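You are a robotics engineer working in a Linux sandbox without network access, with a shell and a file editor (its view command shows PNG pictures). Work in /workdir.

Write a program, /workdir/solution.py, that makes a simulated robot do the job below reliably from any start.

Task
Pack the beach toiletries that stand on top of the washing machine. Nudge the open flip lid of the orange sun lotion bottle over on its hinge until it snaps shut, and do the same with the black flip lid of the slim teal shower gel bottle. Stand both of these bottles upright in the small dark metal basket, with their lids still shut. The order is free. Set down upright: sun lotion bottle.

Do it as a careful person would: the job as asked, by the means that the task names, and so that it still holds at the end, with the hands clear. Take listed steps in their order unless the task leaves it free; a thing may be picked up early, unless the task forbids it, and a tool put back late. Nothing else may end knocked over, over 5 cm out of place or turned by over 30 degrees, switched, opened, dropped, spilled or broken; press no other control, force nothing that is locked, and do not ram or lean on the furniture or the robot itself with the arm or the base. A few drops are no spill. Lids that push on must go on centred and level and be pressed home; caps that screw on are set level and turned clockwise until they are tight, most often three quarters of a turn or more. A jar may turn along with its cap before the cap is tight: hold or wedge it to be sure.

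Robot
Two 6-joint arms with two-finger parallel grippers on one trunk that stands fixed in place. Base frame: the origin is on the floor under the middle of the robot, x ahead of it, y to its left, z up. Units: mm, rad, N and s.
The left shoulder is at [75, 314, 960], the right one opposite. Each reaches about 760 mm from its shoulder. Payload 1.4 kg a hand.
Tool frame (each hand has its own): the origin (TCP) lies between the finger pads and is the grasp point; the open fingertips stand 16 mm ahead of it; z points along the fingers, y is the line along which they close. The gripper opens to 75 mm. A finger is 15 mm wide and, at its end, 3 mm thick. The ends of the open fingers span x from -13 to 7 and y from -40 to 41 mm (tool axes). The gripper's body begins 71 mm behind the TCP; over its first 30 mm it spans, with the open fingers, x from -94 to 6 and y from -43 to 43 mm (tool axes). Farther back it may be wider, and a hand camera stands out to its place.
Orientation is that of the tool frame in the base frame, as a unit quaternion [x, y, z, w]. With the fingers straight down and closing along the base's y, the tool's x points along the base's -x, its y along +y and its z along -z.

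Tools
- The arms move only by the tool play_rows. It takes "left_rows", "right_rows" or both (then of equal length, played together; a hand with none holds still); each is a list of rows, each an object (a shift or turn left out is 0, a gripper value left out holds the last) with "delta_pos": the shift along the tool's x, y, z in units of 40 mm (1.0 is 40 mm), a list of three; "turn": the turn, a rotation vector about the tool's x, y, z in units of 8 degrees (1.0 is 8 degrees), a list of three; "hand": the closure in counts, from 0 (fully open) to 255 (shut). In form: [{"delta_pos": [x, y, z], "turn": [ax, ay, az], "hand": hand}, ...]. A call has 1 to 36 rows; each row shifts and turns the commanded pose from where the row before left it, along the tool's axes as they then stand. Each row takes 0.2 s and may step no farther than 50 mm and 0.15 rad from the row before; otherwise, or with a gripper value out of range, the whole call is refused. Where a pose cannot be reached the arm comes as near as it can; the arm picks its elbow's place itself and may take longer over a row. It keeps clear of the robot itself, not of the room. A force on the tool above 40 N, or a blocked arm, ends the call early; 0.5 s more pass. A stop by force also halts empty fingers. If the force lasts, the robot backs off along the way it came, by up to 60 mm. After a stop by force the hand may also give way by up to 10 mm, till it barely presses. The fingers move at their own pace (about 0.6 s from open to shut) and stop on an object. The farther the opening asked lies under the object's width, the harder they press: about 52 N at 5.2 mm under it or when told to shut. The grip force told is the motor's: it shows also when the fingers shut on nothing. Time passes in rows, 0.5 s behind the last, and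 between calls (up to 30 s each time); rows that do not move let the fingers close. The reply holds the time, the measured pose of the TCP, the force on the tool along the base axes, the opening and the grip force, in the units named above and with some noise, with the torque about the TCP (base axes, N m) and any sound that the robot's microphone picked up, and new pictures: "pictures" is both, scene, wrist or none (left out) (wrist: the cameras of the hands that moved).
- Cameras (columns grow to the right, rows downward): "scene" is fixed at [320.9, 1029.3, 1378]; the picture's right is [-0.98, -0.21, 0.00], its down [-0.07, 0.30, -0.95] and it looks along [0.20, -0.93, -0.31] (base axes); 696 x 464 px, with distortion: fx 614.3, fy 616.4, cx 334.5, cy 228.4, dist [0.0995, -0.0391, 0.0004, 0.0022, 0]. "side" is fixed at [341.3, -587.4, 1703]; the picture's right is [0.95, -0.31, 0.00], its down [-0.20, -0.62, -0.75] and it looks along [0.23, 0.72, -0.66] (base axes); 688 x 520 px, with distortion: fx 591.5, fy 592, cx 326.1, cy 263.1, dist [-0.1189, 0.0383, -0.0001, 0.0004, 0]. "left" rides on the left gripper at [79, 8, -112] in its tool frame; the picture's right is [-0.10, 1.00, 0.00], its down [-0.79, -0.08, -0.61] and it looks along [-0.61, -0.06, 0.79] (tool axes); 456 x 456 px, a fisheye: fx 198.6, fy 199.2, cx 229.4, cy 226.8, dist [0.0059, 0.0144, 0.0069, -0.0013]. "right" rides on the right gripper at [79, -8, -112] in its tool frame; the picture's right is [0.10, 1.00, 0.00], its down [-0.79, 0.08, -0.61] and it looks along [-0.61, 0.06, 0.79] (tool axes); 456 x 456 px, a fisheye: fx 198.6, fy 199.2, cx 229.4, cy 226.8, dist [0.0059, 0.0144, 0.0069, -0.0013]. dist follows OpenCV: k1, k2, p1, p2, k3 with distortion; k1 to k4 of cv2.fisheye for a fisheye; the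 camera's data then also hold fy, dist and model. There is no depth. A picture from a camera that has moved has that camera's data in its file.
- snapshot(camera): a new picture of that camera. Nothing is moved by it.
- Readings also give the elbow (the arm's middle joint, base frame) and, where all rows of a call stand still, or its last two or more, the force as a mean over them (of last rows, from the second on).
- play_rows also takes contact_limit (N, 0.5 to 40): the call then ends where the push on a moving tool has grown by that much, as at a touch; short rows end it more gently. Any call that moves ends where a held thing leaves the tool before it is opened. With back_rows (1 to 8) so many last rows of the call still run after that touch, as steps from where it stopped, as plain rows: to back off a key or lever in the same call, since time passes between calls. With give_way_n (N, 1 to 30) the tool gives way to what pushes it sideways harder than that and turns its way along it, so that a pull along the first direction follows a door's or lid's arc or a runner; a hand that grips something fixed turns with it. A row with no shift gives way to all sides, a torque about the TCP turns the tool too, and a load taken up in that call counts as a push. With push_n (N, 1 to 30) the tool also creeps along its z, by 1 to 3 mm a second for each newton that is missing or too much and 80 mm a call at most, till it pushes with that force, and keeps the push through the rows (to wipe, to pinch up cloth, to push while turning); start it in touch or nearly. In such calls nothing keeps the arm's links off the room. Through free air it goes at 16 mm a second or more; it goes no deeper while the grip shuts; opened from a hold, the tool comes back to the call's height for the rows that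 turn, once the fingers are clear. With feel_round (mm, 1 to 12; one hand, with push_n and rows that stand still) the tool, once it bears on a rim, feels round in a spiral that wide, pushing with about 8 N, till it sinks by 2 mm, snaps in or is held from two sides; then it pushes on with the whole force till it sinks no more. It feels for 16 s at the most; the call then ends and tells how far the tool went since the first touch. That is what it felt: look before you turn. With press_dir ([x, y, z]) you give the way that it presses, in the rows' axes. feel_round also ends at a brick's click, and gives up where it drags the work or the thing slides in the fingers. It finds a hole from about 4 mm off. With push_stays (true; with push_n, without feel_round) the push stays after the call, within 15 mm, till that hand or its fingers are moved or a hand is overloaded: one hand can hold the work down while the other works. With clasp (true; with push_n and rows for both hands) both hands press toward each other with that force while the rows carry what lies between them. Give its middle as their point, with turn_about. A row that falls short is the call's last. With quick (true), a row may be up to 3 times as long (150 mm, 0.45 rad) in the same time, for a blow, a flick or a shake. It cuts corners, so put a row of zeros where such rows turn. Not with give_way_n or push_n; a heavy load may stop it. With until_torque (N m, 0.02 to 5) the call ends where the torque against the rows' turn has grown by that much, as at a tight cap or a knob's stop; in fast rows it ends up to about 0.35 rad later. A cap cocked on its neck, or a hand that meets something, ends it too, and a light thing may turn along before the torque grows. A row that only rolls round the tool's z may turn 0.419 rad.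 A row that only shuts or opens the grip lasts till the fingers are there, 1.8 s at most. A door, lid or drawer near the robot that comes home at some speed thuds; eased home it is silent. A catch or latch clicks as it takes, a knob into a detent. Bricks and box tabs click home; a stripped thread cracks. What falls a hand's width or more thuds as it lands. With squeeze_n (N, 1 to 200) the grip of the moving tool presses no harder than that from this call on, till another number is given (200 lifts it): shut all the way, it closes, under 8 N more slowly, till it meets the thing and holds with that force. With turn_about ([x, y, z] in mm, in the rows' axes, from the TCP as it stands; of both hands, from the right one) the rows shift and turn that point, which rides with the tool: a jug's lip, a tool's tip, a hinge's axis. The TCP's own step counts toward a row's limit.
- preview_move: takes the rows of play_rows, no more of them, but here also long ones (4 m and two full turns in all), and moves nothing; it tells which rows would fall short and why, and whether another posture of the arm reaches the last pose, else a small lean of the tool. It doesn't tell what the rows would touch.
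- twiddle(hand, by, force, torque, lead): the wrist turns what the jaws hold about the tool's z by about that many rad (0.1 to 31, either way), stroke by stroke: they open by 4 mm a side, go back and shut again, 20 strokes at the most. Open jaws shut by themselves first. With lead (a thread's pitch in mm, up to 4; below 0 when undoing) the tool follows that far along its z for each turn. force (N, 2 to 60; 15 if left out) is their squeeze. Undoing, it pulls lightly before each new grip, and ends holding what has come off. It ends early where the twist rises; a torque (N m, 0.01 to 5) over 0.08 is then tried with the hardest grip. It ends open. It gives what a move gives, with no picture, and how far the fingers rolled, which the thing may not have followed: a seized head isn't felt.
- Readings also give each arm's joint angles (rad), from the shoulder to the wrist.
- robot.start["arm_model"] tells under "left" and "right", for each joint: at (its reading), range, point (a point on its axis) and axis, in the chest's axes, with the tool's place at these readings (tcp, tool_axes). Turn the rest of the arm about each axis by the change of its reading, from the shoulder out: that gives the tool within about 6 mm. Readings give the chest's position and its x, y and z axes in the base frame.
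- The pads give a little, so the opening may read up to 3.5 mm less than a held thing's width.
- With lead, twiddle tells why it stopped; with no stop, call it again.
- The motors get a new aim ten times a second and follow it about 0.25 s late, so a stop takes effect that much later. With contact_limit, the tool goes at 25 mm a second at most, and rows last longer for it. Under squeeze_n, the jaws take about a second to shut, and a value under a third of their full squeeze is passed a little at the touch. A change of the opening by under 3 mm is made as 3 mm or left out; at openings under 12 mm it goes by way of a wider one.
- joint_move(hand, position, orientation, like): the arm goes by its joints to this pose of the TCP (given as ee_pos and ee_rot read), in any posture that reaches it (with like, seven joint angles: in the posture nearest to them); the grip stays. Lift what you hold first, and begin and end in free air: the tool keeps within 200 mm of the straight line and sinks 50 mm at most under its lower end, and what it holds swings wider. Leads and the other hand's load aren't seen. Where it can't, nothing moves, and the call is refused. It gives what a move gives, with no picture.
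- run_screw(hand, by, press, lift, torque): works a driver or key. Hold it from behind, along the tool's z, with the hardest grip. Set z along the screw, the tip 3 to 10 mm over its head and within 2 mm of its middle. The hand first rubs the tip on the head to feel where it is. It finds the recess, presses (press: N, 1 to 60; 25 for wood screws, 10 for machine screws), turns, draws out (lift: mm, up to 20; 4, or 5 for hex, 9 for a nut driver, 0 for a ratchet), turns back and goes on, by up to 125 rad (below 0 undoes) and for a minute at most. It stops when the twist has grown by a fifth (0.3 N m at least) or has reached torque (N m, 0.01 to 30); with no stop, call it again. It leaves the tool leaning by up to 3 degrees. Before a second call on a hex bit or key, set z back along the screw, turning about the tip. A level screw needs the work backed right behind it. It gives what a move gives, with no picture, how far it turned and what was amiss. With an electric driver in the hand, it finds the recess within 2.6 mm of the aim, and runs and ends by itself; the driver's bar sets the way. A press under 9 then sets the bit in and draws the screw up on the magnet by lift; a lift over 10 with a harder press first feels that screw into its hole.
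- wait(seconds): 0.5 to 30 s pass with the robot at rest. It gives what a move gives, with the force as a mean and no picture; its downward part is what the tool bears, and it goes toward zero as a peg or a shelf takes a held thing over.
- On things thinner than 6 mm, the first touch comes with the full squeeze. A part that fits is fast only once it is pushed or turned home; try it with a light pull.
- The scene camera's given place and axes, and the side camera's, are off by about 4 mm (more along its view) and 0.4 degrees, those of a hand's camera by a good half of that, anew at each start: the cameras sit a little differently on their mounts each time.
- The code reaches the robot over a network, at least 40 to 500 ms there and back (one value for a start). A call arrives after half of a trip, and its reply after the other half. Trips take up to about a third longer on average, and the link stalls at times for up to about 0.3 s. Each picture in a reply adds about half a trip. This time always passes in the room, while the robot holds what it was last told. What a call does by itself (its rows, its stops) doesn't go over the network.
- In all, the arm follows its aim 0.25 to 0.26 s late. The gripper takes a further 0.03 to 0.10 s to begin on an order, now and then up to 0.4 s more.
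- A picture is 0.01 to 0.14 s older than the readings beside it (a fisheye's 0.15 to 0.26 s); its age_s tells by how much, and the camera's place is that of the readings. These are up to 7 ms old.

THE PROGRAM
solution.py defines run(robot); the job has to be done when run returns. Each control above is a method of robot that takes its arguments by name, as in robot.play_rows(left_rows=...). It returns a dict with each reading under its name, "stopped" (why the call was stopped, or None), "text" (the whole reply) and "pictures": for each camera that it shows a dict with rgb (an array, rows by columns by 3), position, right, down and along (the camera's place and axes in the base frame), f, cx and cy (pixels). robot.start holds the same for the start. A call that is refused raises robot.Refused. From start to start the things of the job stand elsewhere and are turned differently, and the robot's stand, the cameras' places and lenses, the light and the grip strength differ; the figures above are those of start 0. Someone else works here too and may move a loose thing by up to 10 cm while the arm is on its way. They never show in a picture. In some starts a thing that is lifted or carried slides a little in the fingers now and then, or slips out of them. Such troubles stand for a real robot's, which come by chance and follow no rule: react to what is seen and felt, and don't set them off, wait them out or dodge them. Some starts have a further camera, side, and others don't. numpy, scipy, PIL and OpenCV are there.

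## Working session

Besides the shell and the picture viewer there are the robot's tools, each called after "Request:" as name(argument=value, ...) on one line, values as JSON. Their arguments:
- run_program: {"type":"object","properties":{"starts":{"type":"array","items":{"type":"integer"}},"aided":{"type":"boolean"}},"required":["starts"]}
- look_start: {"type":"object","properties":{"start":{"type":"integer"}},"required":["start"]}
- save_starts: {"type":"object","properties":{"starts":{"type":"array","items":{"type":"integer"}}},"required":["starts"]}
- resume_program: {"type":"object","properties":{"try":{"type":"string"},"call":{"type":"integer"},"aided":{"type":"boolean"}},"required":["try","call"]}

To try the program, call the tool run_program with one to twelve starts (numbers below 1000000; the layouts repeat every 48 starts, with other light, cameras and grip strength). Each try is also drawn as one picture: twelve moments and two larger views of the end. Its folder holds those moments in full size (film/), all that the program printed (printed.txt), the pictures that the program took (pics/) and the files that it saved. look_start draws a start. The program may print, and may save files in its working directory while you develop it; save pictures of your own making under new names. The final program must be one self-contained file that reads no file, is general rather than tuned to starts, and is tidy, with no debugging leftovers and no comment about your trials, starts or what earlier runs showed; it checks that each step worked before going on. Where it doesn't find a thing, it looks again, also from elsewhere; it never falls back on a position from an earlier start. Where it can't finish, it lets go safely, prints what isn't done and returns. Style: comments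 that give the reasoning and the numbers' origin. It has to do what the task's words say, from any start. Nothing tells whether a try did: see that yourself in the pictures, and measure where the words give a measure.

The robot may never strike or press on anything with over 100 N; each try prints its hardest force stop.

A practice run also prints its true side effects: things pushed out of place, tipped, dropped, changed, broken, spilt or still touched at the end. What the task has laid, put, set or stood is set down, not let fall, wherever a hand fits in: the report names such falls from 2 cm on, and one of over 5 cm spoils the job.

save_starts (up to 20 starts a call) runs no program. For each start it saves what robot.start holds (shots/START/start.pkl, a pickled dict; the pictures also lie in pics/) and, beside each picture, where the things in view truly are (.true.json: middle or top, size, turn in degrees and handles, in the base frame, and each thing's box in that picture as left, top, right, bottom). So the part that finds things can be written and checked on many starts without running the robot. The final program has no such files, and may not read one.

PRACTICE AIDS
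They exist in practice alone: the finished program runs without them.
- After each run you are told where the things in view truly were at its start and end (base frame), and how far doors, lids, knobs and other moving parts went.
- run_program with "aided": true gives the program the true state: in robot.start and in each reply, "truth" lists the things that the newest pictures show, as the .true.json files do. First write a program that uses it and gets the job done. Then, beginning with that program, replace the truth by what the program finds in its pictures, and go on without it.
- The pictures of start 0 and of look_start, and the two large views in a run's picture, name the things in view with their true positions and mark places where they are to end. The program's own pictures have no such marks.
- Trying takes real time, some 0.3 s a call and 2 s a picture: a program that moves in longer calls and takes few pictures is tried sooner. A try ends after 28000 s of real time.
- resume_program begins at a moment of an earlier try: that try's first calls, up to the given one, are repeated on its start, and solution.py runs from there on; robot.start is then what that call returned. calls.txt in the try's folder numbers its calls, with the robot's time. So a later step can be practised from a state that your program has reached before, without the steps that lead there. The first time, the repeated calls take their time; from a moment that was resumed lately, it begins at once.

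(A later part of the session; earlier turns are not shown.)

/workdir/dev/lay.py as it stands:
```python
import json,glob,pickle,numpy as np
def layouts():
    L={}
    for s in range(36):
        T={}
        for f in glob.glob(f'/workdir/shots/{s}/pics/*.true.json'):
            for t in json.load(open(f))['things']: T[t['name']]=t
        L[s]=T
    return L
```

```bash
cd /workdir; cat src/f_transfer.py; cat dev/rec.py dev/run1.py dev/off.py dev/sum.py dev/sh.sh dev/t13.py dev/mont.py
```

```text
class Transfer:
    """A bottle's way to one of the spots that `where` offers: in one hand, while the other one rests and watches."""

    def __init__(self, job, arm, bottle, where):
        self.job, self.arm, self.bottle, self.where, self.basket = job, arm, bottle, where, job.basket
        self.watcher = job.arms[arm is job.arms[0]]
        self.watched = self.basket.find([self.watcher.look()], 8)[1][0]   # the basket as the watcher sees it
        self.hold = None       # the bottle's pose in the tool's axes
        self.checked = None    # its pose and the fingers' opening when it was last measured
        self.parallax = None   # from where the watcher saw it to where the hand did, when both first did
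        self.sag = 0.0         # how much the hand's reading of its height has drifted since then
        self.trail = []        # the bottle's poses so far

    def watch(self):
        view = self.watcher.look()
        for part in hand_parts(self.arm.opening):
            view.hide(place(self.arm.tool, part))
        return view

    def basket_moved(self, view):
        """Whether the watcher sees the basket elsewhere than before; the models then move along."""
        view.hide(place(self.bottle.T, self.bottle.hull))
        before, (_, (now,), shares) = self.watched, self.basket.find([view], 8)
        unmoved = fit(self.basket, before, [view], [2, 2, 2, 0.3, 0.3, 1], 0.1)[2]
        self.job.log("watch", shares, unmoved, (now - before)[:3, 3], heading(now[:3, 0]) - heading(before[:3, 0]))
        if shares[0] < unmoved[0] + 0.15 or min(distance(before, now @ turn) for turn in TURNS) < 12:
            return False
        move = shifted(upright(now), (before - now)[2, 3] * UP) @ np.linalg.inv(upright(before))
        for thing in (self.basket, *(other for other in self.job.bottles if other.packed)):
            thing.T = move @ thing.T
        self.watched = now
        return True

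    def measure(self):
        """Finds the bottle in the hand; returns the watcher's picture."""
        arm, near, far = self.arm, self.arm.look(), self.watch()
        views = [near, copy.copy(far)]
        if self.parallax is not None:
            views[1].pos = far.pos + self.parallax
        T, own, shares = self.bottle.find_held(views, arm.tool, self.hold, arm.opening)
        self.job.log("hold", self.bottle, T, shares, views, own, self.sag)
        if arm.opening < 15:
            self.hold = None
            raise Setback(f"the {self.bottle.name} has slipped out of the hand")
        if shares.min() > 0.4 and self.parallax is None:
            self.parallax = (T - own[1])[:3, 3]
        elif shares.min() > 0.4:
            self.sag += (np.clip((T - own[1])[2, 3], -15, 15) - self.sag) / 2
        if shares.max() > 0.25:
            self.hold, self.bottle.T = np.linalg.inv(arm.tool) @ T, shifted(T, -self.sag * UP)
        self.checked = self.bottle.T, arm.opening
        return far

    def check_due(self, spacing):
        """After so many mm or half a radian, and at once where the fingers have shifted on the bottle."""
        (T, opening), now = self.checked, shifted(self.arm.tool @ self.hold, -self.sag * UP)
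        return np.linalg.norm((now - T)[:3, 3]) > spacing or distance(now, T) > 150 or abs(self.arm.opening - opening) > 0.5

    def check(self):
        """Measures, and gives up a hold that is no longer round the bottle's body."""
        view = self.measure()
        if np.linalg.inv(self.hold)[2, 3] > GRIP + 18 or lean(self.bottle.T) > 15:
            raise Setback(f"the {self.bottle.name} has slid in the fingers")
        return view

    def hand_for(self, T):
        return shifted(T, self.sag * UP) @ np.linalg.inv(self.hold)

    def reach_round(self, yaw, pitch):
        """Brings the open fingers round the standing bottle, measuring it anew on the way."""
        job, arm, bottle = self.job, self.arm, self.bottle
        arm.grip(75, squeeze_n=200)
        standoff = back(job.grasp_pose(bottle, yaw, pitch), 120)
        job.travel(arm, standoff)
        job.observe(arm, bottle, 12)
        try:
            for short in (65, 0):
                goal = back(job.grasp_pose(bottle, yaw, pitch), short)
                arm.nudge(between(arm.tool, goal, 0.5), pace=8)
                arm.nudge(goal, pace=8)
                arm.settle(goal, 2)
                job.observe(arm, bottle, 6)
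                arm.settle(back(job.grasp_pose(bottle, yaw, pitch), short), 2)
            if self.basket_moved(self.watch()):
                raise Setback("the basket has been moved")
        except Setback:
            arm.nudge(standoff, pace=8)
            raise

    def inward(self):
        """A place a short step nearer to the basket, and so farther from the worktop's edges, if there is room."""
        stands = shifted(upright(self.bottle.T), box((0, 12, 24), self.arm.side * np.array([0, -10, -20]), [0]))
        margins = np.minimum(gaps(stands, [self.bottle.hull], self.job.obstacles(self.bottle)) / ROOMY,
                             self.job.margins(self.arm, self.hand_for(stands)[:, None], hand_parts(75), self.bottle))
        return stands[np.argmax(worth(margins) - np.linalg.norm((stands - self.basket.T)[:, :2, 3], axis=1) / 60)]

    def lift(self):
        """Just clear, inward, and up: in short steps, so that a slipping bottle is noticed while it is low."""
        arm = self.arm
        self.check()
        self.basket.T[2, 3] = self.bottle.T[2, 3] - self.basket.FLOOR * self.bottle.packed
        stood, inward = upright(self.bottle.T), self.inward()
        for stand, height in ((stood, 10), (inward, 12), (inward, CARRY)):
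            self.trail.append(shifted(stand, 12 * UP))
            for _ in range(14):
                goal = self.hand_for(shifted(stand, height * UP))
                if np.linalg.norm((goal - arm.tool)[:3, 3]) < 4:
                    break
                arm.nudge(goal, gain=min(0.8, 9 / np.linalg.norm((goal - arm.tool)[:3, 3])))
                if self.check_due(22):
                    self.check()

    def plan_way(self):
        """Where the bottle is to stand, and its poses on the way to above there."""
        job, arm, bottle, level = self.job, self.arm, self.bottle, self.basket.T[2, 3]
        bottle.T = shifted(arm.tool @ self.hold, -self.sag * UP)
        margin, stand = job.plan_place(arm, bottle, self.hold, min(75, arm.opening + 28), self.where)
        job.log("place plan", margin, None if stand is None else stand @ np.linalg.inv(self.hold))
        if margin < 0.15:
            raise Setback(f"there is no room to set the {bottle.name} down")
        start, goal = (shifted(upright(T), (level + CARRY - T[2, 3]) * UP) @ np.linalg.inv(self.hold)
                       for T in (bottle.T, stand))
        parts = hand_parts(arm.opening) + [place(self.hold, bottle.hull)]
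        points = job.obstacles(bottle)
        points = points[points[:, 2] > level + self.basket.RIM + 5]
        front = min(start[0, 3], goal[0, 3], self.basket.T[0, 3] - 50)   # never out over the worktop's edge
        for heights in ([0], [0, 75]):   # low if possible, so that a slip cannot end in a long fall
            room, route = job.route(arm, start, goal, parts, points, box((0, -35, 35), (0, -60, 60), heights), front)
            if room > 10:
                break
        job.log("carry plan", room, *[g[:3, 3] for g in route])
        if room < 3:
            raise Setback(f"there is no room to carry the {bottle.name}")
        return stand, list(line([start, *route], 16) @ self.hold)

    def carry(self):
        """Brings the bottle over its place, which it returns, with an eye on the hold and on the basket."""
        arm = self.arm
        stand, way = self.plan_way()
        while way:
            step = way.pop(0)
            arm.nudge(self.hand_for(step), pace=8)
            if arm.read[2, 3] < self.hand_for(step)[2, 3] - 6:
                arm.settle(self.hand_for(step), 4)
            self.trail.append(step)
            if (not way or self.check_due(32)) and self.basket_moved(self.check()):
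                stand, way = self.plan_way()
        arm.settle(self.hand_for(self.trail[-1]), 2)
        return stand

    def lower(self, goal):
        """Goes down over a tool pose, the last part in small steps, until the hand no longer follows."""
        arm, stalled = self.arm, []
        for _ in range(30):
            z = arm.read[2, 3]
            arm.nudge(pose(goal[:3, :3], [*goal[:2, 3], z - np.clip((z - goal[2, 3]) / 3, 5, 12)]), pace=3)
            stalled = stalled + [arm.command] if z - arm.read[2, 3] < 1.5 else []
            self.job.log("lower", arm.read[2, 3] - goal[2, 3])
            # Above the expected height a standstill may be the joints' friction, which takes more lead to overcome.
            if len(stalled) >= (3 if z < goal[2, 3] + 6 else 6):
                return arm.drive(stalled[:1], 6)

    def set_down(self, stand):
        """Lowers the bottle onto its foot and rights it there; it would topple from 8 degrees on."""
        for _ in range(3):
            self.lower(self.hand_for(stand))
            self.measure()
            if self.bottle.T[2, 3] > stand[2, 3] + 20:
                raise Setback(f"the {self.bottle.name} has come down on something")
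            if lean(self.bottle.T) < 3:
                break
            stand = upright(self.bottle.T)
            self.arm.settle(self.hand_for(stand))

    def put_back(self):
        """Retraces the way as far as the first free place, and stands the bottle there."""
        self.measure()
        self.trail = self.trail or [upright(self.bottle.T)]
        self.arm.settle(shifted(self.arm.tool, max(0, (self.trail[-1] - self.bottle.T)[2, 3]) * UP), 4)
        for step in self.trail[::-1]:
            self.arm.nudge(self.hand_for(step), pace=8)
            stand = shifted(step, (self.basket.T - step)[2, 3] * UP)
            if gaps(stand[None], [self.bottle.hull], self.job.obstacles(self.bottle))[0] > 10:
                break
        self.arm.settle(self.hand_for(step), 3)
        self.measure()
        self.set_down(stand)

    def release(self):
        """Opens as far as the things around allow, and draws back along the fingers."""
        job, arm = self.job, self.arm
        way = np.array([back(arm.tool, short) for short in (0, 15, 30, 50, 75)])
        arm.grip(next((opening for opening in (75, 65) if opening > arm.opening + 20
                       and gaps(way, hand_parts(opening)[:2], job.obstacles(self.bottle)).min() > 10),
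                      min(75, arm.opening + 28)), squeeze_n=200)
        for goal in way[1:]:
            arm.nudge(goal, pace=8)

    def run(self):
        job, arm, bottle = self.job, self.arm, self.bottle
        if self.where == job.in_basket:
            job.inspect_basket(arm)
        margin, yaw, pitch, askew, _ = job.plan_grasp(arm, bottle, self.where)
        job.log("grasp plan", margin, yaw - arm.radial(bottle.T[:3, 3]), pitch, askew)
        if margin < 0.2:
            raise Setback(f"there is no room to move the {bottle.name}")
        self.reach_round(yaw, pitch)
        self.hold = np.linalg.inv(arm.tool) @ bottle.T
        try:
            arm.grip(0, squeeze_n=30)
            job.log("gripped", arm.opening)
            self.lift()
            self.set_down(self.carry())
        except Setback as setback:
            job.log("trouble plan", str(setback))
            if self.hold is not None:
                self.put_back()
            raise
        finally:
            bottle.T = upright(bottle.T)
            self.release()


# ---- development only
import pickle as _pk, copy as _cp
class Rec:
    def __init__(s, robot):
        s.r=robot; s.start=robot.start; s.Refused=robot.Refused; s.log=[('start',{},robot.start)]; s.truth={}
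        s._t(robot.start)
    def _t(s,r):
        for t in r.get('truth',[]) or []: s.truth[t['name']]=t
    def __getattr__(s,n):
        f=getattr(s.r,n)
        def g(**k):
            r=f(**k); s.log.append((n,k,r)); s._t(r)
            extra={a:b for a,b in r.items() if not a.startswith(('left_','right_','chest')) and a not in('stopped','text','time','truth','pictures','taken','stops so far') and 'joints allow' not in a}
            if extra or r.get('stopped'): print('%d ** '%(len(s.log)-1),extra,r.get('stopped') or '',file=LOGF,flush=True)
            return r
        return g
    def save(s): _pk.dump(s.log,open('log.pkl','wb'))
DBG=[]
def dbg(v,b,T,angle=None,tag=''):
    im=np.ascontiguousarray(v.rgb[:,:,::-1]); k=2
    im=cv2.resize(im,None,fx=k,fy=k,interpolation=cv2.INTER_CUBIC)
    marks=[(b.edges(v,T,2)[0],(0,255,0))]
    if angle is not None: marks.append((v.outline(place(T,b.lid(angle)))[0],(0,0,255)))
    for pts,col in marks:
        for q in v.project(pts)*k+(k-1)/2: cv2.circle(im,(int(round(q[0])),int(round(q[1]))),1,col,-1)
    im=np.ascontiguousarray(im[::-1,::-1]); cv2.putText(im,tag,(5,25),0,0.8,(0,255,255),2)
    cv2.imwrite('dbg%02d.jpg'%len(DBG),im); DBG.append(tag)

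def wrap(a,m=360): return (a+m/2)%m-m/2
LID={'sun lotion bottle':'orange sun lotion bottle flip lid','shower gel bottle':'teal shower gel bottle flip lid'}
LOGF=open('detail.txt','w')
def _log(self,tag,*a):
    R=self.robot; n=len(R.log)-1; r=lambda x,k=1: np.round(x,k).tolist()
    if tag in('basket','survey','observe','hold'):
        b,T,sh,views,own=a[:5]; t=R.truth.get('top basket' if b.name=='basket' else b.name); s=f'{tag} {getattr(b,"name","")[:3]} {r(T[:3,3],0)} sh {r(sh,2)}'
        if t:
            if tag=='basket': s+=f' err {r(T[:2,3]-t["top"][:2],0)} yaw {wrap(heading(T[:3,0])-t["yaw"]):.0f}'
            else: s+=f' err {r(place(T,[0,0,b.height/2])-t["centre"],0)} yaw {wrap(heading(T[:3,0])-t["yaw"]):.0f} lean {lean(T):.1f} true tilt {t["tilt"]} foot {t["foot_top_z"][0]} lid {R.truth.get(LID[b.name],{}).get("now")}'
        if tag=='survey': s+=f' lidm {[[round(float(b.lid_match(v,P@t,80)),2) for v,P in zip(views,own)] for t in TURNS]}'
        if tag in('observe','hold'):
            s+=(f' w{self.arms[b.name[1]=="h"].opening} sag {a[5]:.0f} g{(np.linalg.inv(T)@self.arms[b.name[1]=="h"].tool)[2,3]:.0f}' if tag=='hold' else '')+f' dbg{len(DBG)} lidm {[round(float(b.lid_match(views[0],T@pose(spin(f),[0,0,0]),g)),2) for f,g in((0,80),(180,80),(0,8),(0,0))]}'; dbg(views[0],b,T,0 if b.shut else 80,f'{n} {tag} {sh[0]:.2f}')
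    elif tag=='place plan': s=f'{tag} {a[0]:.2f} '+('' if a[1] is None else f'{r(a[1][:3,3],0)} yaw {heading(a[1][:3,2]):.0f}')
    else: s=tag+' '+' '.join(x if isinstance(x,str) else str(r(x,2)) for x in a)
    print(n,s,file=LOGF,flush=True)
    pass
Job.log=_log
def run(robot):
    robot=Rec(robot)
    try: job=Job(robot); job.work(); job.report()
    except Setback as e: print('SETBACK',e)
    finally: robot.save()
import pickle,sys,numpy as np,cv2
src=''.join(open('/workdir/src/'+f).read() for f in ['a_base.py','b_vision.py','c_things.py','d_arm.py','e_task.py','f_transfer.py'])
exec(src)
class Replay:
    def __init__(s,log): s.log=log; s.start=log[0][2]; s.i=0
    def __getattr__(s,n):
        def g(**k):
            s.i+=1
            while s.log[s.i][0]!=n: s.i+=1
            return s.log[s.i][2]
        return g
def truth_of(log,upto=None):
    T={}
    for n,k,r in log[:upto]:
        for t in r.get('truth',[]) or []: T[t['name']]=t
    return T
def survey_views(s):
    log=pickle.load(open(f'/workdir/runs/006_start{s}/log.pkl','rb')); R=Replay(log)
    arms=[Arm(R,n) for n in('left','right')]
    views=[A.look() for A in arms]
    for c in('scene','side'): views.append(View(R.snapshot(camera=c)['pictures'][c]))
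    return arms,views,truth_of(log)
def tile(ims,n):
    ims=list(ims)
    while len(ims)%n: ims.append(ims[0]*0)
    return np.vstack([np.hstack(ims[i:i+n]) for i in range(0,len(ims),n)])
def crop(v,P,half,size=240,marks=()):
    P=np.array(P,float); u=v.project(P); s=half*v.f[0]/np.linalg.norm(P-v.pos); k=size/2/s
    sg=-1 if v.fisheye else 1
    M=np.array([[sg*k,0,size/2-sg*k*u[0]],[0,sg*k,size/2-sg*k*u[1]]])
    im=cv2.warpAffine(np.ascontiguousarray(v.rgb[:,:,::-1]),M,(size,size),flags=cv2.INTER_CUBIC)
    for pts,col in marks:
        for q in v.project(pts)@M[:,:2].T+M[:,2]:
            x,y=int(round(q[0])),int(round(q[1]))
            if 0<=x<size and 0<=y<size: im[y,x]=col
    return im
STARTS=[0,1,2,3,6,8,10,13,18,20,21,30]
def load(run): return pickle.load(open(f'/workdir/runs/{run}/log.pkl','rb'))
def looks(log):
    """index and hand of every hand snapshot"""
    return [(i,k['camera']) for i,(n,k,r) in enumerate(log) if n=='snapshot' and k['camera'] in('left','right')]
def look_at(log,i,A):
    R=Replay(log); R.i=i-2; A.robot=R; return A.look()
import sys,glob,re
for d in sorted(glob.glob(f'/workdir/runs/{sys.argv[1]}_*'),key=lambda d:int(d.split('start')[1])):
    L=open(d+'/detail.txt').read().splitlines(); out=[]
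    for l in L:
        w=l.split()
        if w[1] in('setback','trouble'): out.append(f'{w[0]} {w[1][0].upper()}:'+' '.join(w[3:])[:60])
        elif w[1]=='**' and 'click' not in l: out.append(w[0]+' '+l[len(w[0])+4:][:70])
        elif w[1:3]==['grasp','plan']: out.append(f'G{w[3]}/a{float(w[6]):.0f}')
        elif w[1:3]==['place','plan']: out.append(f'P{w[3]}')
        elif w[1:3]==['carry','plan']: out.append(f'C{float(w[3]):.0f}')
        elif w[1:3]==['press','plan']: out.append(f'L{w[3]}')
    print(d.split('/')[-1],'; '.join(out))
    H=[l for l in L if ' hold ' in l and 'foot' in l]
    print('    ',' '.join(l.split()[2][1]+str(int(float(l.split('foot ')[1].split()[0]))-850) for l in H).replace(' u',' ').replace(' h',' '))
#!/bin/sh
# usage: sh.sh run from to
awk -v a=$2 -v b=$3 '$1>=a && $1<=b' /workdir/runs/$1/detail.txt | grep -vE "^[0-9]+ (press [0-9]|survey|travel|lower)" | sed 's/ lidm.*//; s/\.0\([],]\)/\1/g' | cut -c1-${4:-160}
from off import *
run,a,b=sys.argv[1],int(sys.argv[2]),int(sys.argv[3]); h=sys.argv[4]
log=load(run)
for i in range(a,b):
    n,k,r=log[i]
    if h+'_ee_pos' not in r: print(i,n); continue
    T={t['name']:t for t in r.get('truth',[]) or []}
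    t=T.get('sun lotion bottle' if h=='left' else 'shower gel bottle')
    print(i,n,r['time'],r[h+'_ee_pos'],'w',r[h+'_gripper_width'],'F',r[h+'_grasp_force'],r[h+'_contact_force'],(t['centre'],t['tilt'],t['yaw']) if t else '')
import sys,cv2,numpy as np,glob
d=sys.argv[1]; ids=[int(a) for a in sys.argv[2:]]
fs=[f'{d}/dbg{i:02d}.jpg' for i in ids] if ids else sorted(glob.glob(d+'/dbg*.jpg'))
ims=[]
for f in fs:
    im=cv2.imread(f); c=im[250:,170:742].copy(); c[:32,:400]=im[:32,:400]; ims.append(cv2.resize(c,None,fx=0.7,fy=0.7,interpolation=cv2.INTER_AREA))
n=min(4,len(ims))
while len(ims)%n: ims.append(ims[0]*0)
cv2.imwrite('/workdir/dev/m1.png',np.vstack([np.hstack(ims[i:i+n]) for i in range(0,len(ims),n)]))
```

```bash
cd /workdir/dev; python3 sum.py 024; cat t10.py t16.py; ls ../runs/024_start9; head -5 ../runs/024_start9/calls.txt
```

```text
024_start6 L0.96; L1.0; G0.96/a11; P0.73; C13; G1.0/a2; P1.00; C26; 348  {'left hand out of reach, approached as far as the arm can': 'row 5 (; 348 S:the left arm fell short: out of reach; 356 S:the right arm cannot reach that far; 364 S:the right arm cannot reach that far; 372 S:the right arm cannot reach that far
     h0 23 46 50 57 55 53 52 4 0 15 49 48 50 47 53 47 4
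024_start8 L1.0; 37 S:the left arm cannot reach that far; L0.96; G1.0/a1; P1.00; C17; G0.98/a41; 285  {'stopped in row 1 (right hand)': 'the held thing left the tool; the ; 285 T:the right arm fell short: stopped in row 1 (right hand): the; 307 S:the right arm fell short: stopped in row 1 (right hand): the; G0.99/a2; P1.00; C26; 377 T:the shower gel bottle has slid in the fingers; 425 S:the shower gel bottle has slid in the fingers; G1.0/a0; 491 T:the shower gel bottle has slid in the fingers; 526 S:the shower gel bottle has slid in the fingers; G0.95/a0; 568 T:the shower gel bottle has slid in the fingers; 590 S:the shower gel bottle has slid in the fingers; G0.91/a2; P0.93; C22; 678 T:the shower gel bottle has slid in the fingers; 720 S:the shower gel bottle has slid in the fingers; G0.99/a1; P1.00; C27; P0.73; C28; P0.48; C23; P-0.27; 826 T:there is no room to set the shower gel bottle down; 863 S:there is no room to set the shower gel bottle down; G1.0/a20; P1.00; C27
     u0 21 -2 30 25 31 33 41 37 30 33 32 4 4 0 0 0 0 17 44 62 62 69 0 0 0 23 52 54 37 0 0 0 0 0 0 20 44 49 51 50 50 89 0 0 24 42 53 55 51 53 52 52 48 0 0 20 44 60 52 51 4
024_start9 L1.0; L0.97; 67  {'stopped in row 2 (right hand)': 'the arm was blocked (hand on somet; 68 S:the right arm cannot reach that far; L0.97; G1.0/a46; P1.00; C53; L1.0; G1.0/a1; P0.99; C16; G0.87/a36; P0.97; C16; 462 S:the left arm cannot reach that far; 468 S:the left arm cannot reach that far
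     h0 24 47 54 56 56 54 0 0 15 38 47 47 47 47 49 3 4 0 23 42 53 53 54 54 54 4
024_start13 L0.96; 31  {'stopped in row 2 (left hand)': 'the arm was blocked (hand on someth; 34 S:the left arm fell short: stopped in row 2 (left hand): the a; L0.96; G1.0/a34; P1.00; C74; L1.0; L0.89; G0.83/a6; P0.99; C16; G1.0/a2; P1.00; C42
     u0 18 46 54 55 58 54 56 0 0 16 38 70 49 57 55 4 0 14 34 70 50 50 52 54 4
024_start18 L1.0; L0.97; 68  {'stopped in row 2 (right hand)': 'the arm was blocked (hand on somet; 71 S:the right arm fell short: stopped in row 2 (right hand): the; L0.96; G1.0/a0; P1.00; C99; L1.0; 203 S:the shower gel bottle is not where it was; L1.0; 218 S:the shower gel bottle is not where it was; L1.0; 236 S:the shower gel bottle is not where it was; G1.0/a7; P1.00; C21; G0.83/a2; P0.99; C11; L0.99
     h0 22 50 53 54 52 56 0 0 11 40 48 44 46 45 52 4 0 5 11 36 62 54 50 52 48 48 49 4
024_start25 L0.97; 33  {'stopped in row 8 (left hand)': 'the arm was blocked (hand on someth; 36 S:the left arm fell short: stopped in row 8 (left hand): the a; L0.94; G0.9/a0; P1.00; C41; L1.0; L1.0; G0.76/a2; 291  {'right hand out of reach, approached as far as the arm can': 'row 3 ; 291 T:the right arm fell short: out of reach; 330 S:the right arm fell short: out of reach; G0.72/a7; P0.74; C12; G1.0/a2; P1.00; C29
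     u0 24 57 47 60 57 58 52 59 0 0 16 46 45 20 0 0 0 20 50 50 55 52 52 53 4 0 16 32 56 56 52 54 58 55 59 4
from off import *
from lay import layouts
import time
L=layouts()
log=pickle.load(open('/workdir/runs/009_start0/log.pkl','rb'))
for s in (range(36) if len(sys.argv)<2 else map(int,sys.argv[1:])):
    t0=time.time()
    J=Job(Replay(log)); T=L[s]; d=np.array(T['washing machine program dial']['pivot'][:2])
    J.basket.T=pose(spin(T['top basket']['yaw']),[*T['top basket']['top'][:2],850])
    for b,o in zip(J.neighbours,((287,165),(287,25))): b.T=pose(np.eye(3),[*(d+o),850])
    out=f'{s:2d}'
    for order in [-1 if J.basket.T[1,1]>0 else 1]:
      for b in J.bottles: b.T=pose(spin(T[b.name]['yaw']),[*T[b.name]['centre'][:2],850]); b.packed=False
      if 0:
        for A,b in zip(J.arms,J.bottles):
          m,lv,yaw,pad=J.plan_press(A,b); out+=' | m%.1f l%3.0f'%(m,lv)
      out+=' ||'
      for A,b in list(zip(J.arms,J.bottles))[::order]:
        m,yaw,p,ask,st=J.plan_grasp(A,b,J.in_basket); g0=J.grasp_pose(b,yaw,p); hold=np.linalg.inv(g0)@b.T
        g=st@np.linalg.inv(hold)
        pts=J.obstacles(b); room,route=J.route(A,shifted(g0,CARRY*UP),shifted(g,(CARRY-4)*UP),hand_parts(36)+[place(hold,b.hull)],pts[pts[:,2]>894],box((0, -35, 35), (0, -60, 60), [0]))
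        b.T=st; b.packed=True
        out+=' %s m%.1f p%2d a%2.0f %3.0f,%3.0f o%3.0f r%2.0f/%2.0f'%(b.name[:2],m,p,ask,*(b.T-J.basket.T)[:2,3],heading(g[:3,2])-A.radial(g[:3,3]),room,route[0][2,3]-route[-1][2,3])
    print(out,'%.0fs'%(time.time()-t0))
from off import *
import time,copy
run=sys.argv[1]; lo,hi=int(sys.argv[2]),int(sys.argv[3])
log=load(run); J=Job(Replay(log)); L=looks(log)
lines=[l.split() for l in open(f'/workdir/runs/{run}/detail.txt')]
out=''; last=None; ims=[]
for l in lines:
    if l[1] not in('hold','observe') or not lo<=int(l[0])<=hi: continue
    i=int(l[0]); k=int(l[2]=='sho'); A=J.arms[k]; B=J.arms[1-k]; b=J.bottles[k]
    if l[1]=='observe': last=i; hold=None; bias=None; continue
    if hold is None:
        v=look_at(log,last,A); t=truth_of(log,last+1)[b.name]
        T=fit(b,pose(spin(t['yaw']),[*t['centre'][:2],850]),[v],[10,10,10,.3,.3,3],.1)[0]; hold=np.linalg.inv(A.tool)@T; out+=f'\n{b.name[:3]}'
    views=[look_at(log,i-2,A),look_at(log,i,B)]; w=views[1]
    for part in hand_parts(A.opening): w.hide(place(A.tool,part))
    if bias is not None: w.pos=w.pos+bias
    t0=time.time(); T,own,sh=b.find_held(views,A.tool,hold,A.opening); hold=np.linalg.inv(A.tool)@T
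    if bias is None: bias=(T-own[1])[:3,3]
    tr=truth_of(log,i+1); t=tr[b.name]; e=(place(T,[0,0,b.height/2])-t['centre']).round().astype(int)
    out+=f' [{i} e{e[0]},{e[1]},{e[2]} l{lean(T):.0f}/{t["tilt"]} g{np.linalg.inv(hold)[2,3]:.0f} s{sh[0]*100:.0f}/{sh[1]*100:.0f}]'
print(run,out,round(time.time()-t0,1))
calls.txt
dbg00.jpg
dbg01.jpg
dbg02.jpg
dbg03.jpg
dbg04.jpg
dbg05.jpg
dbg06.jpg
dbg07.jpg
dbg08.jpg
dbg09.jpg
dbg10.jpg
dbg11.jpg
dbg12.jpg
dbg13.jpg
dbg14.jpg
dbg15.jpg
dbg16.jpg
dbg17.jpg
dbg18.jpg
dbg19.jpg
dbg20.jpg
dbg21.jpg
dbg22.jpg
dbg23.jpg
dbg24.jpg
dbg25.jpg
dbg26.jpg
dbg27.jpg
dbg28.jpg
dbg29.jpg
dbg30.jpg
dbg31.jpg
dbg32.jpg
dbg33.jpg
dbg34.jpg
dbg35.jpg
dbg36.jpg
dbg37.jpg
dbg38.jpg
dbg39.jpg
dbg40.jpg
dbg41.jpg
detail.txt
film
film.png
log.pkl
pics
printed.txt
solution.py
1 1.7 s play_rows
2 3.5 s play_rows
3 6.9 s play_rows
4 10.3 s play_rows
5 11.5 s wait
```

```bash
cd /workdir/dev; for a in "9 40 72" "13 15 40" "18 50 75" "25 18 40" "8 20 42"; do set -- $a; echo "== $1"; awk -v a=$2 -v b=$3 '$1>=a && $1<=b' ../runs/024_start$1/detail.txt | grep -v survey | sed 's/ lidm.*//' | cut -c1-220; done
```

```text
== 9
46 basket bas [594.0, 125.0, 849.0] sh [0.76, 0.87, 0.57, 0.45] err [-1.0, 1.0] yaw 0
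46 press plan 0.97 187.37 -25.0 -28.0
47 travel 91.63 1
50 observe sho [717.0, -124.0, 848.0] sh [0.63] err [8.0, -1.0, -2.0] yaw 1 lean 0.1 true tilt 0 foot 850.0 lid 80.0 dbg2
54 observe sho [715.0, -127.0, 850.0] sh [0.37] err [6.0, -4.0, -0.0] yaw 1 lean 0.0 true tilt 0 foot 850.0 lid 80.0 dbg3
63 press 2 [0.0, 0.0, 0.0, 0.0, 0.0, 0.0] [-0.0, 0.02, -0.02, 0.02, -0.0, 0.01]
64 press 2 [-0.1, 0.2, 1.2, -0.39, -1.11, -0.25] [-0.0, 0.04, -0.01, 0.05, -0.0, 0.01]
65 press 2 [0.1, 0.2, 2.4, -0.17, -1.7, -0.54] [-0.0, 0.05, 0.01, 0.08, -0.0, 0.01]
66 press 1 [-0.3, 0.2, 3.5, 0.11, -2.01, -0.25] [-0.0, 0.06, 0.03, 0.1, -0.0, 0.01]
67 **  {'stopped in row 2 (right hand)': 'the arm was blocked (hand on something outside); the commanded pose is now the measured one'} stopped in row 2 (right hand): the arm was blocked (hand on something outside); the 
68 setback plan the right arm cannot reach that far
68 travel 16.56 2
== 13
18 observe sun [717.0, 155.0, 838.0] sh [0.85] err [17.0, -2.0, -12.0] yaw -0 lean 0.1 true tilt 0 foot 850.0 lid 80.0 dbg1
27 press 2 [0.0, 0.0, 0.0, 0.0, 0.0, 0.0] [0.0, -0.02, 0.01, -0.02, 0.0, -0.0]
28 press 2 [0.5, -0.2, 2.1, -0.32, -0.21, 0.2] [0.0, -0.0, 0.02, 0.04, 0.0, -0.0]
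29 press 2 [1.2, 0.1, 2.8, -0.4, -0.49, 0.26] [0.0, 0.02, 0.02, 0.08, 0.0, 0.0]
30 press 1 [1.6, 0.0, 3.6, -0.59, -1.31, 0.16] [0.0, 0.03, 0.03, 0.12, 0.01, -0.0]
31 **  {'stopped in row 2 (left hand)': 'the arm was blocked (hand on something outside); the commanded pose is now the measured one'} stopped in row 2 (left hand): the arm was blocked (hand on something outside); the co
34 setback plan the left arm fell short: stopped in row 2 (left hand): the arm was blocked (hand on something outside); the commanded pose is now the measured one
34 travel 101.69 1
== 18
52 observe sho [721.0, -115.0, 857.0] sh [0.3] err [-1.0, -2.0, 7.0] yaw 2 lean 0.0 true tilt 0 foot 850.0 lid 80.0 dbg3
64 press 2 [0.0, 0.0, 0.0, 0.0, 0.0, 0.0] [0.01, 0.01, 0.0, 0.01, 0.0, -0.01]
65 press 2 [0.2, -0.7, 1.2, 0.83, 0.19, 0.84] [0.0, 0.02, 0.01, 0.06, -0.0, -0.0]
66 press 2 [0.7, -1.8, 3.0, 0.37, -0.53, -0.24] [0.0, 0.04, 0.02, 0.1, 0.0, -0.0]
67 press 1 [1.0, -1.9, 3.8, -1.11, -0.18, -0.01] [0.0, 0.06, 0.02, 0.15, -0.0, -0.01]
68 **  {'stopped in row 2 (right hand)': 'the arm was blocked (hand on something outside); the commanded pose is now the measured one'} stopped in row 2 (right hand): the arm was blocked (hand on something outside); the 
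71 setback plan the right arm fell short: stopped in row 2 (right hand): the arm was blocked (hand on something outside); the commanded pose is now the measured one
71 travel 98.37 1
== 25
19 observe sun [740.0, 254.0, 843.0] sh [0.66] err [-0.0, 5.0, -7.0] yaw 2 lean 0.2 true tilt 0 foot 850.0 lid 80.0 dbg1
28 press 2 [0.0, 0.0, 0.0, 0.0, 0.0, 0.0] [0.0, -0.01, 0.01, 0.01, 0.0, -0.01]
29 press 2 [0.1, -0.2, 1.8, -0.62, -0.16, 0.07] [0.0, 0.0, 0.02, 0.04, 0.0, -0.0]
30 press 2 [0.2, 0.0, 2.9, -1.1, 0.24, 0.04] [0.0, 0.02, 0.02, 0.09, 0.0, 0.0]
31 press 1 [0.0, -0.3, 4.0, -1.29, -0.59, 0.08] [0.0, 0.03, 0.03, 0.12, 0.0, 0.0]
32 press 6 [0.1, -0.2, 4.5, -1.12, 0.26, -0.52] [0.0, 0.04, 0.03, 0.15, 0.0, 0.01]
33 **  {'stopped in row 8 (left hand)': 'the arm was blocked (hand on something outside); the commanded pose is now the measured one'} stopped in row 8 (left hand): the arm was blocked (hand on something outside); the co
36 setback plan the left arm fell short: stopped in row 8 (left hand): the arm was blocked (hand on something outside); the commanded pose is now the measured one
36 travel 92.32 1
== 8
30 press 2 [0.0, 0.0, 0.0, 0.0, 0.0, 0.0] [0.0, 0.0, 0.01, -0.01, 0.0, -0.01]
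31 press 2 [0.1, 0.7, -4.1, 1.55, 5.4, 1.62] [0.0, 0.06, -0.04, 0.08, 0.0, -0.01]
32 press 2 [-0.3, 0.6, 0.9, -0.77, -0.36, -0.21] [0.0, 0.04, -0.0, 0.08, -0.0, 0.0]
33 press 1 [0.5, 0.7, 1.3, -0.5, -0.89, 0.27] [0.0, 0.07, -0.0, 0.1, -0.01, -0.0]
34 press 6 [0.4, 1.3, 1.1, -0.66, -1.27, -0.1] [-0.0, 0.07, 0.02, 0.1, -0.01, -0.0]
35 press 11 [-0.7, 1.3, 1.3, 0.03, -0.02, 0.51] [-0.0, 0.06, 0.04, 0.09, -0.01, -0.0]
36 **  {'heard': 'click'} 
36 press 16 [-1.0, -0.3, 4.0, -0.16, 0.26, -0.62] [-0.0, 0.05, 0.03, 0.11, -0.01, 0.01]
37 setback plan the left arm cannot reach that far
37 travel 18.85 2
```

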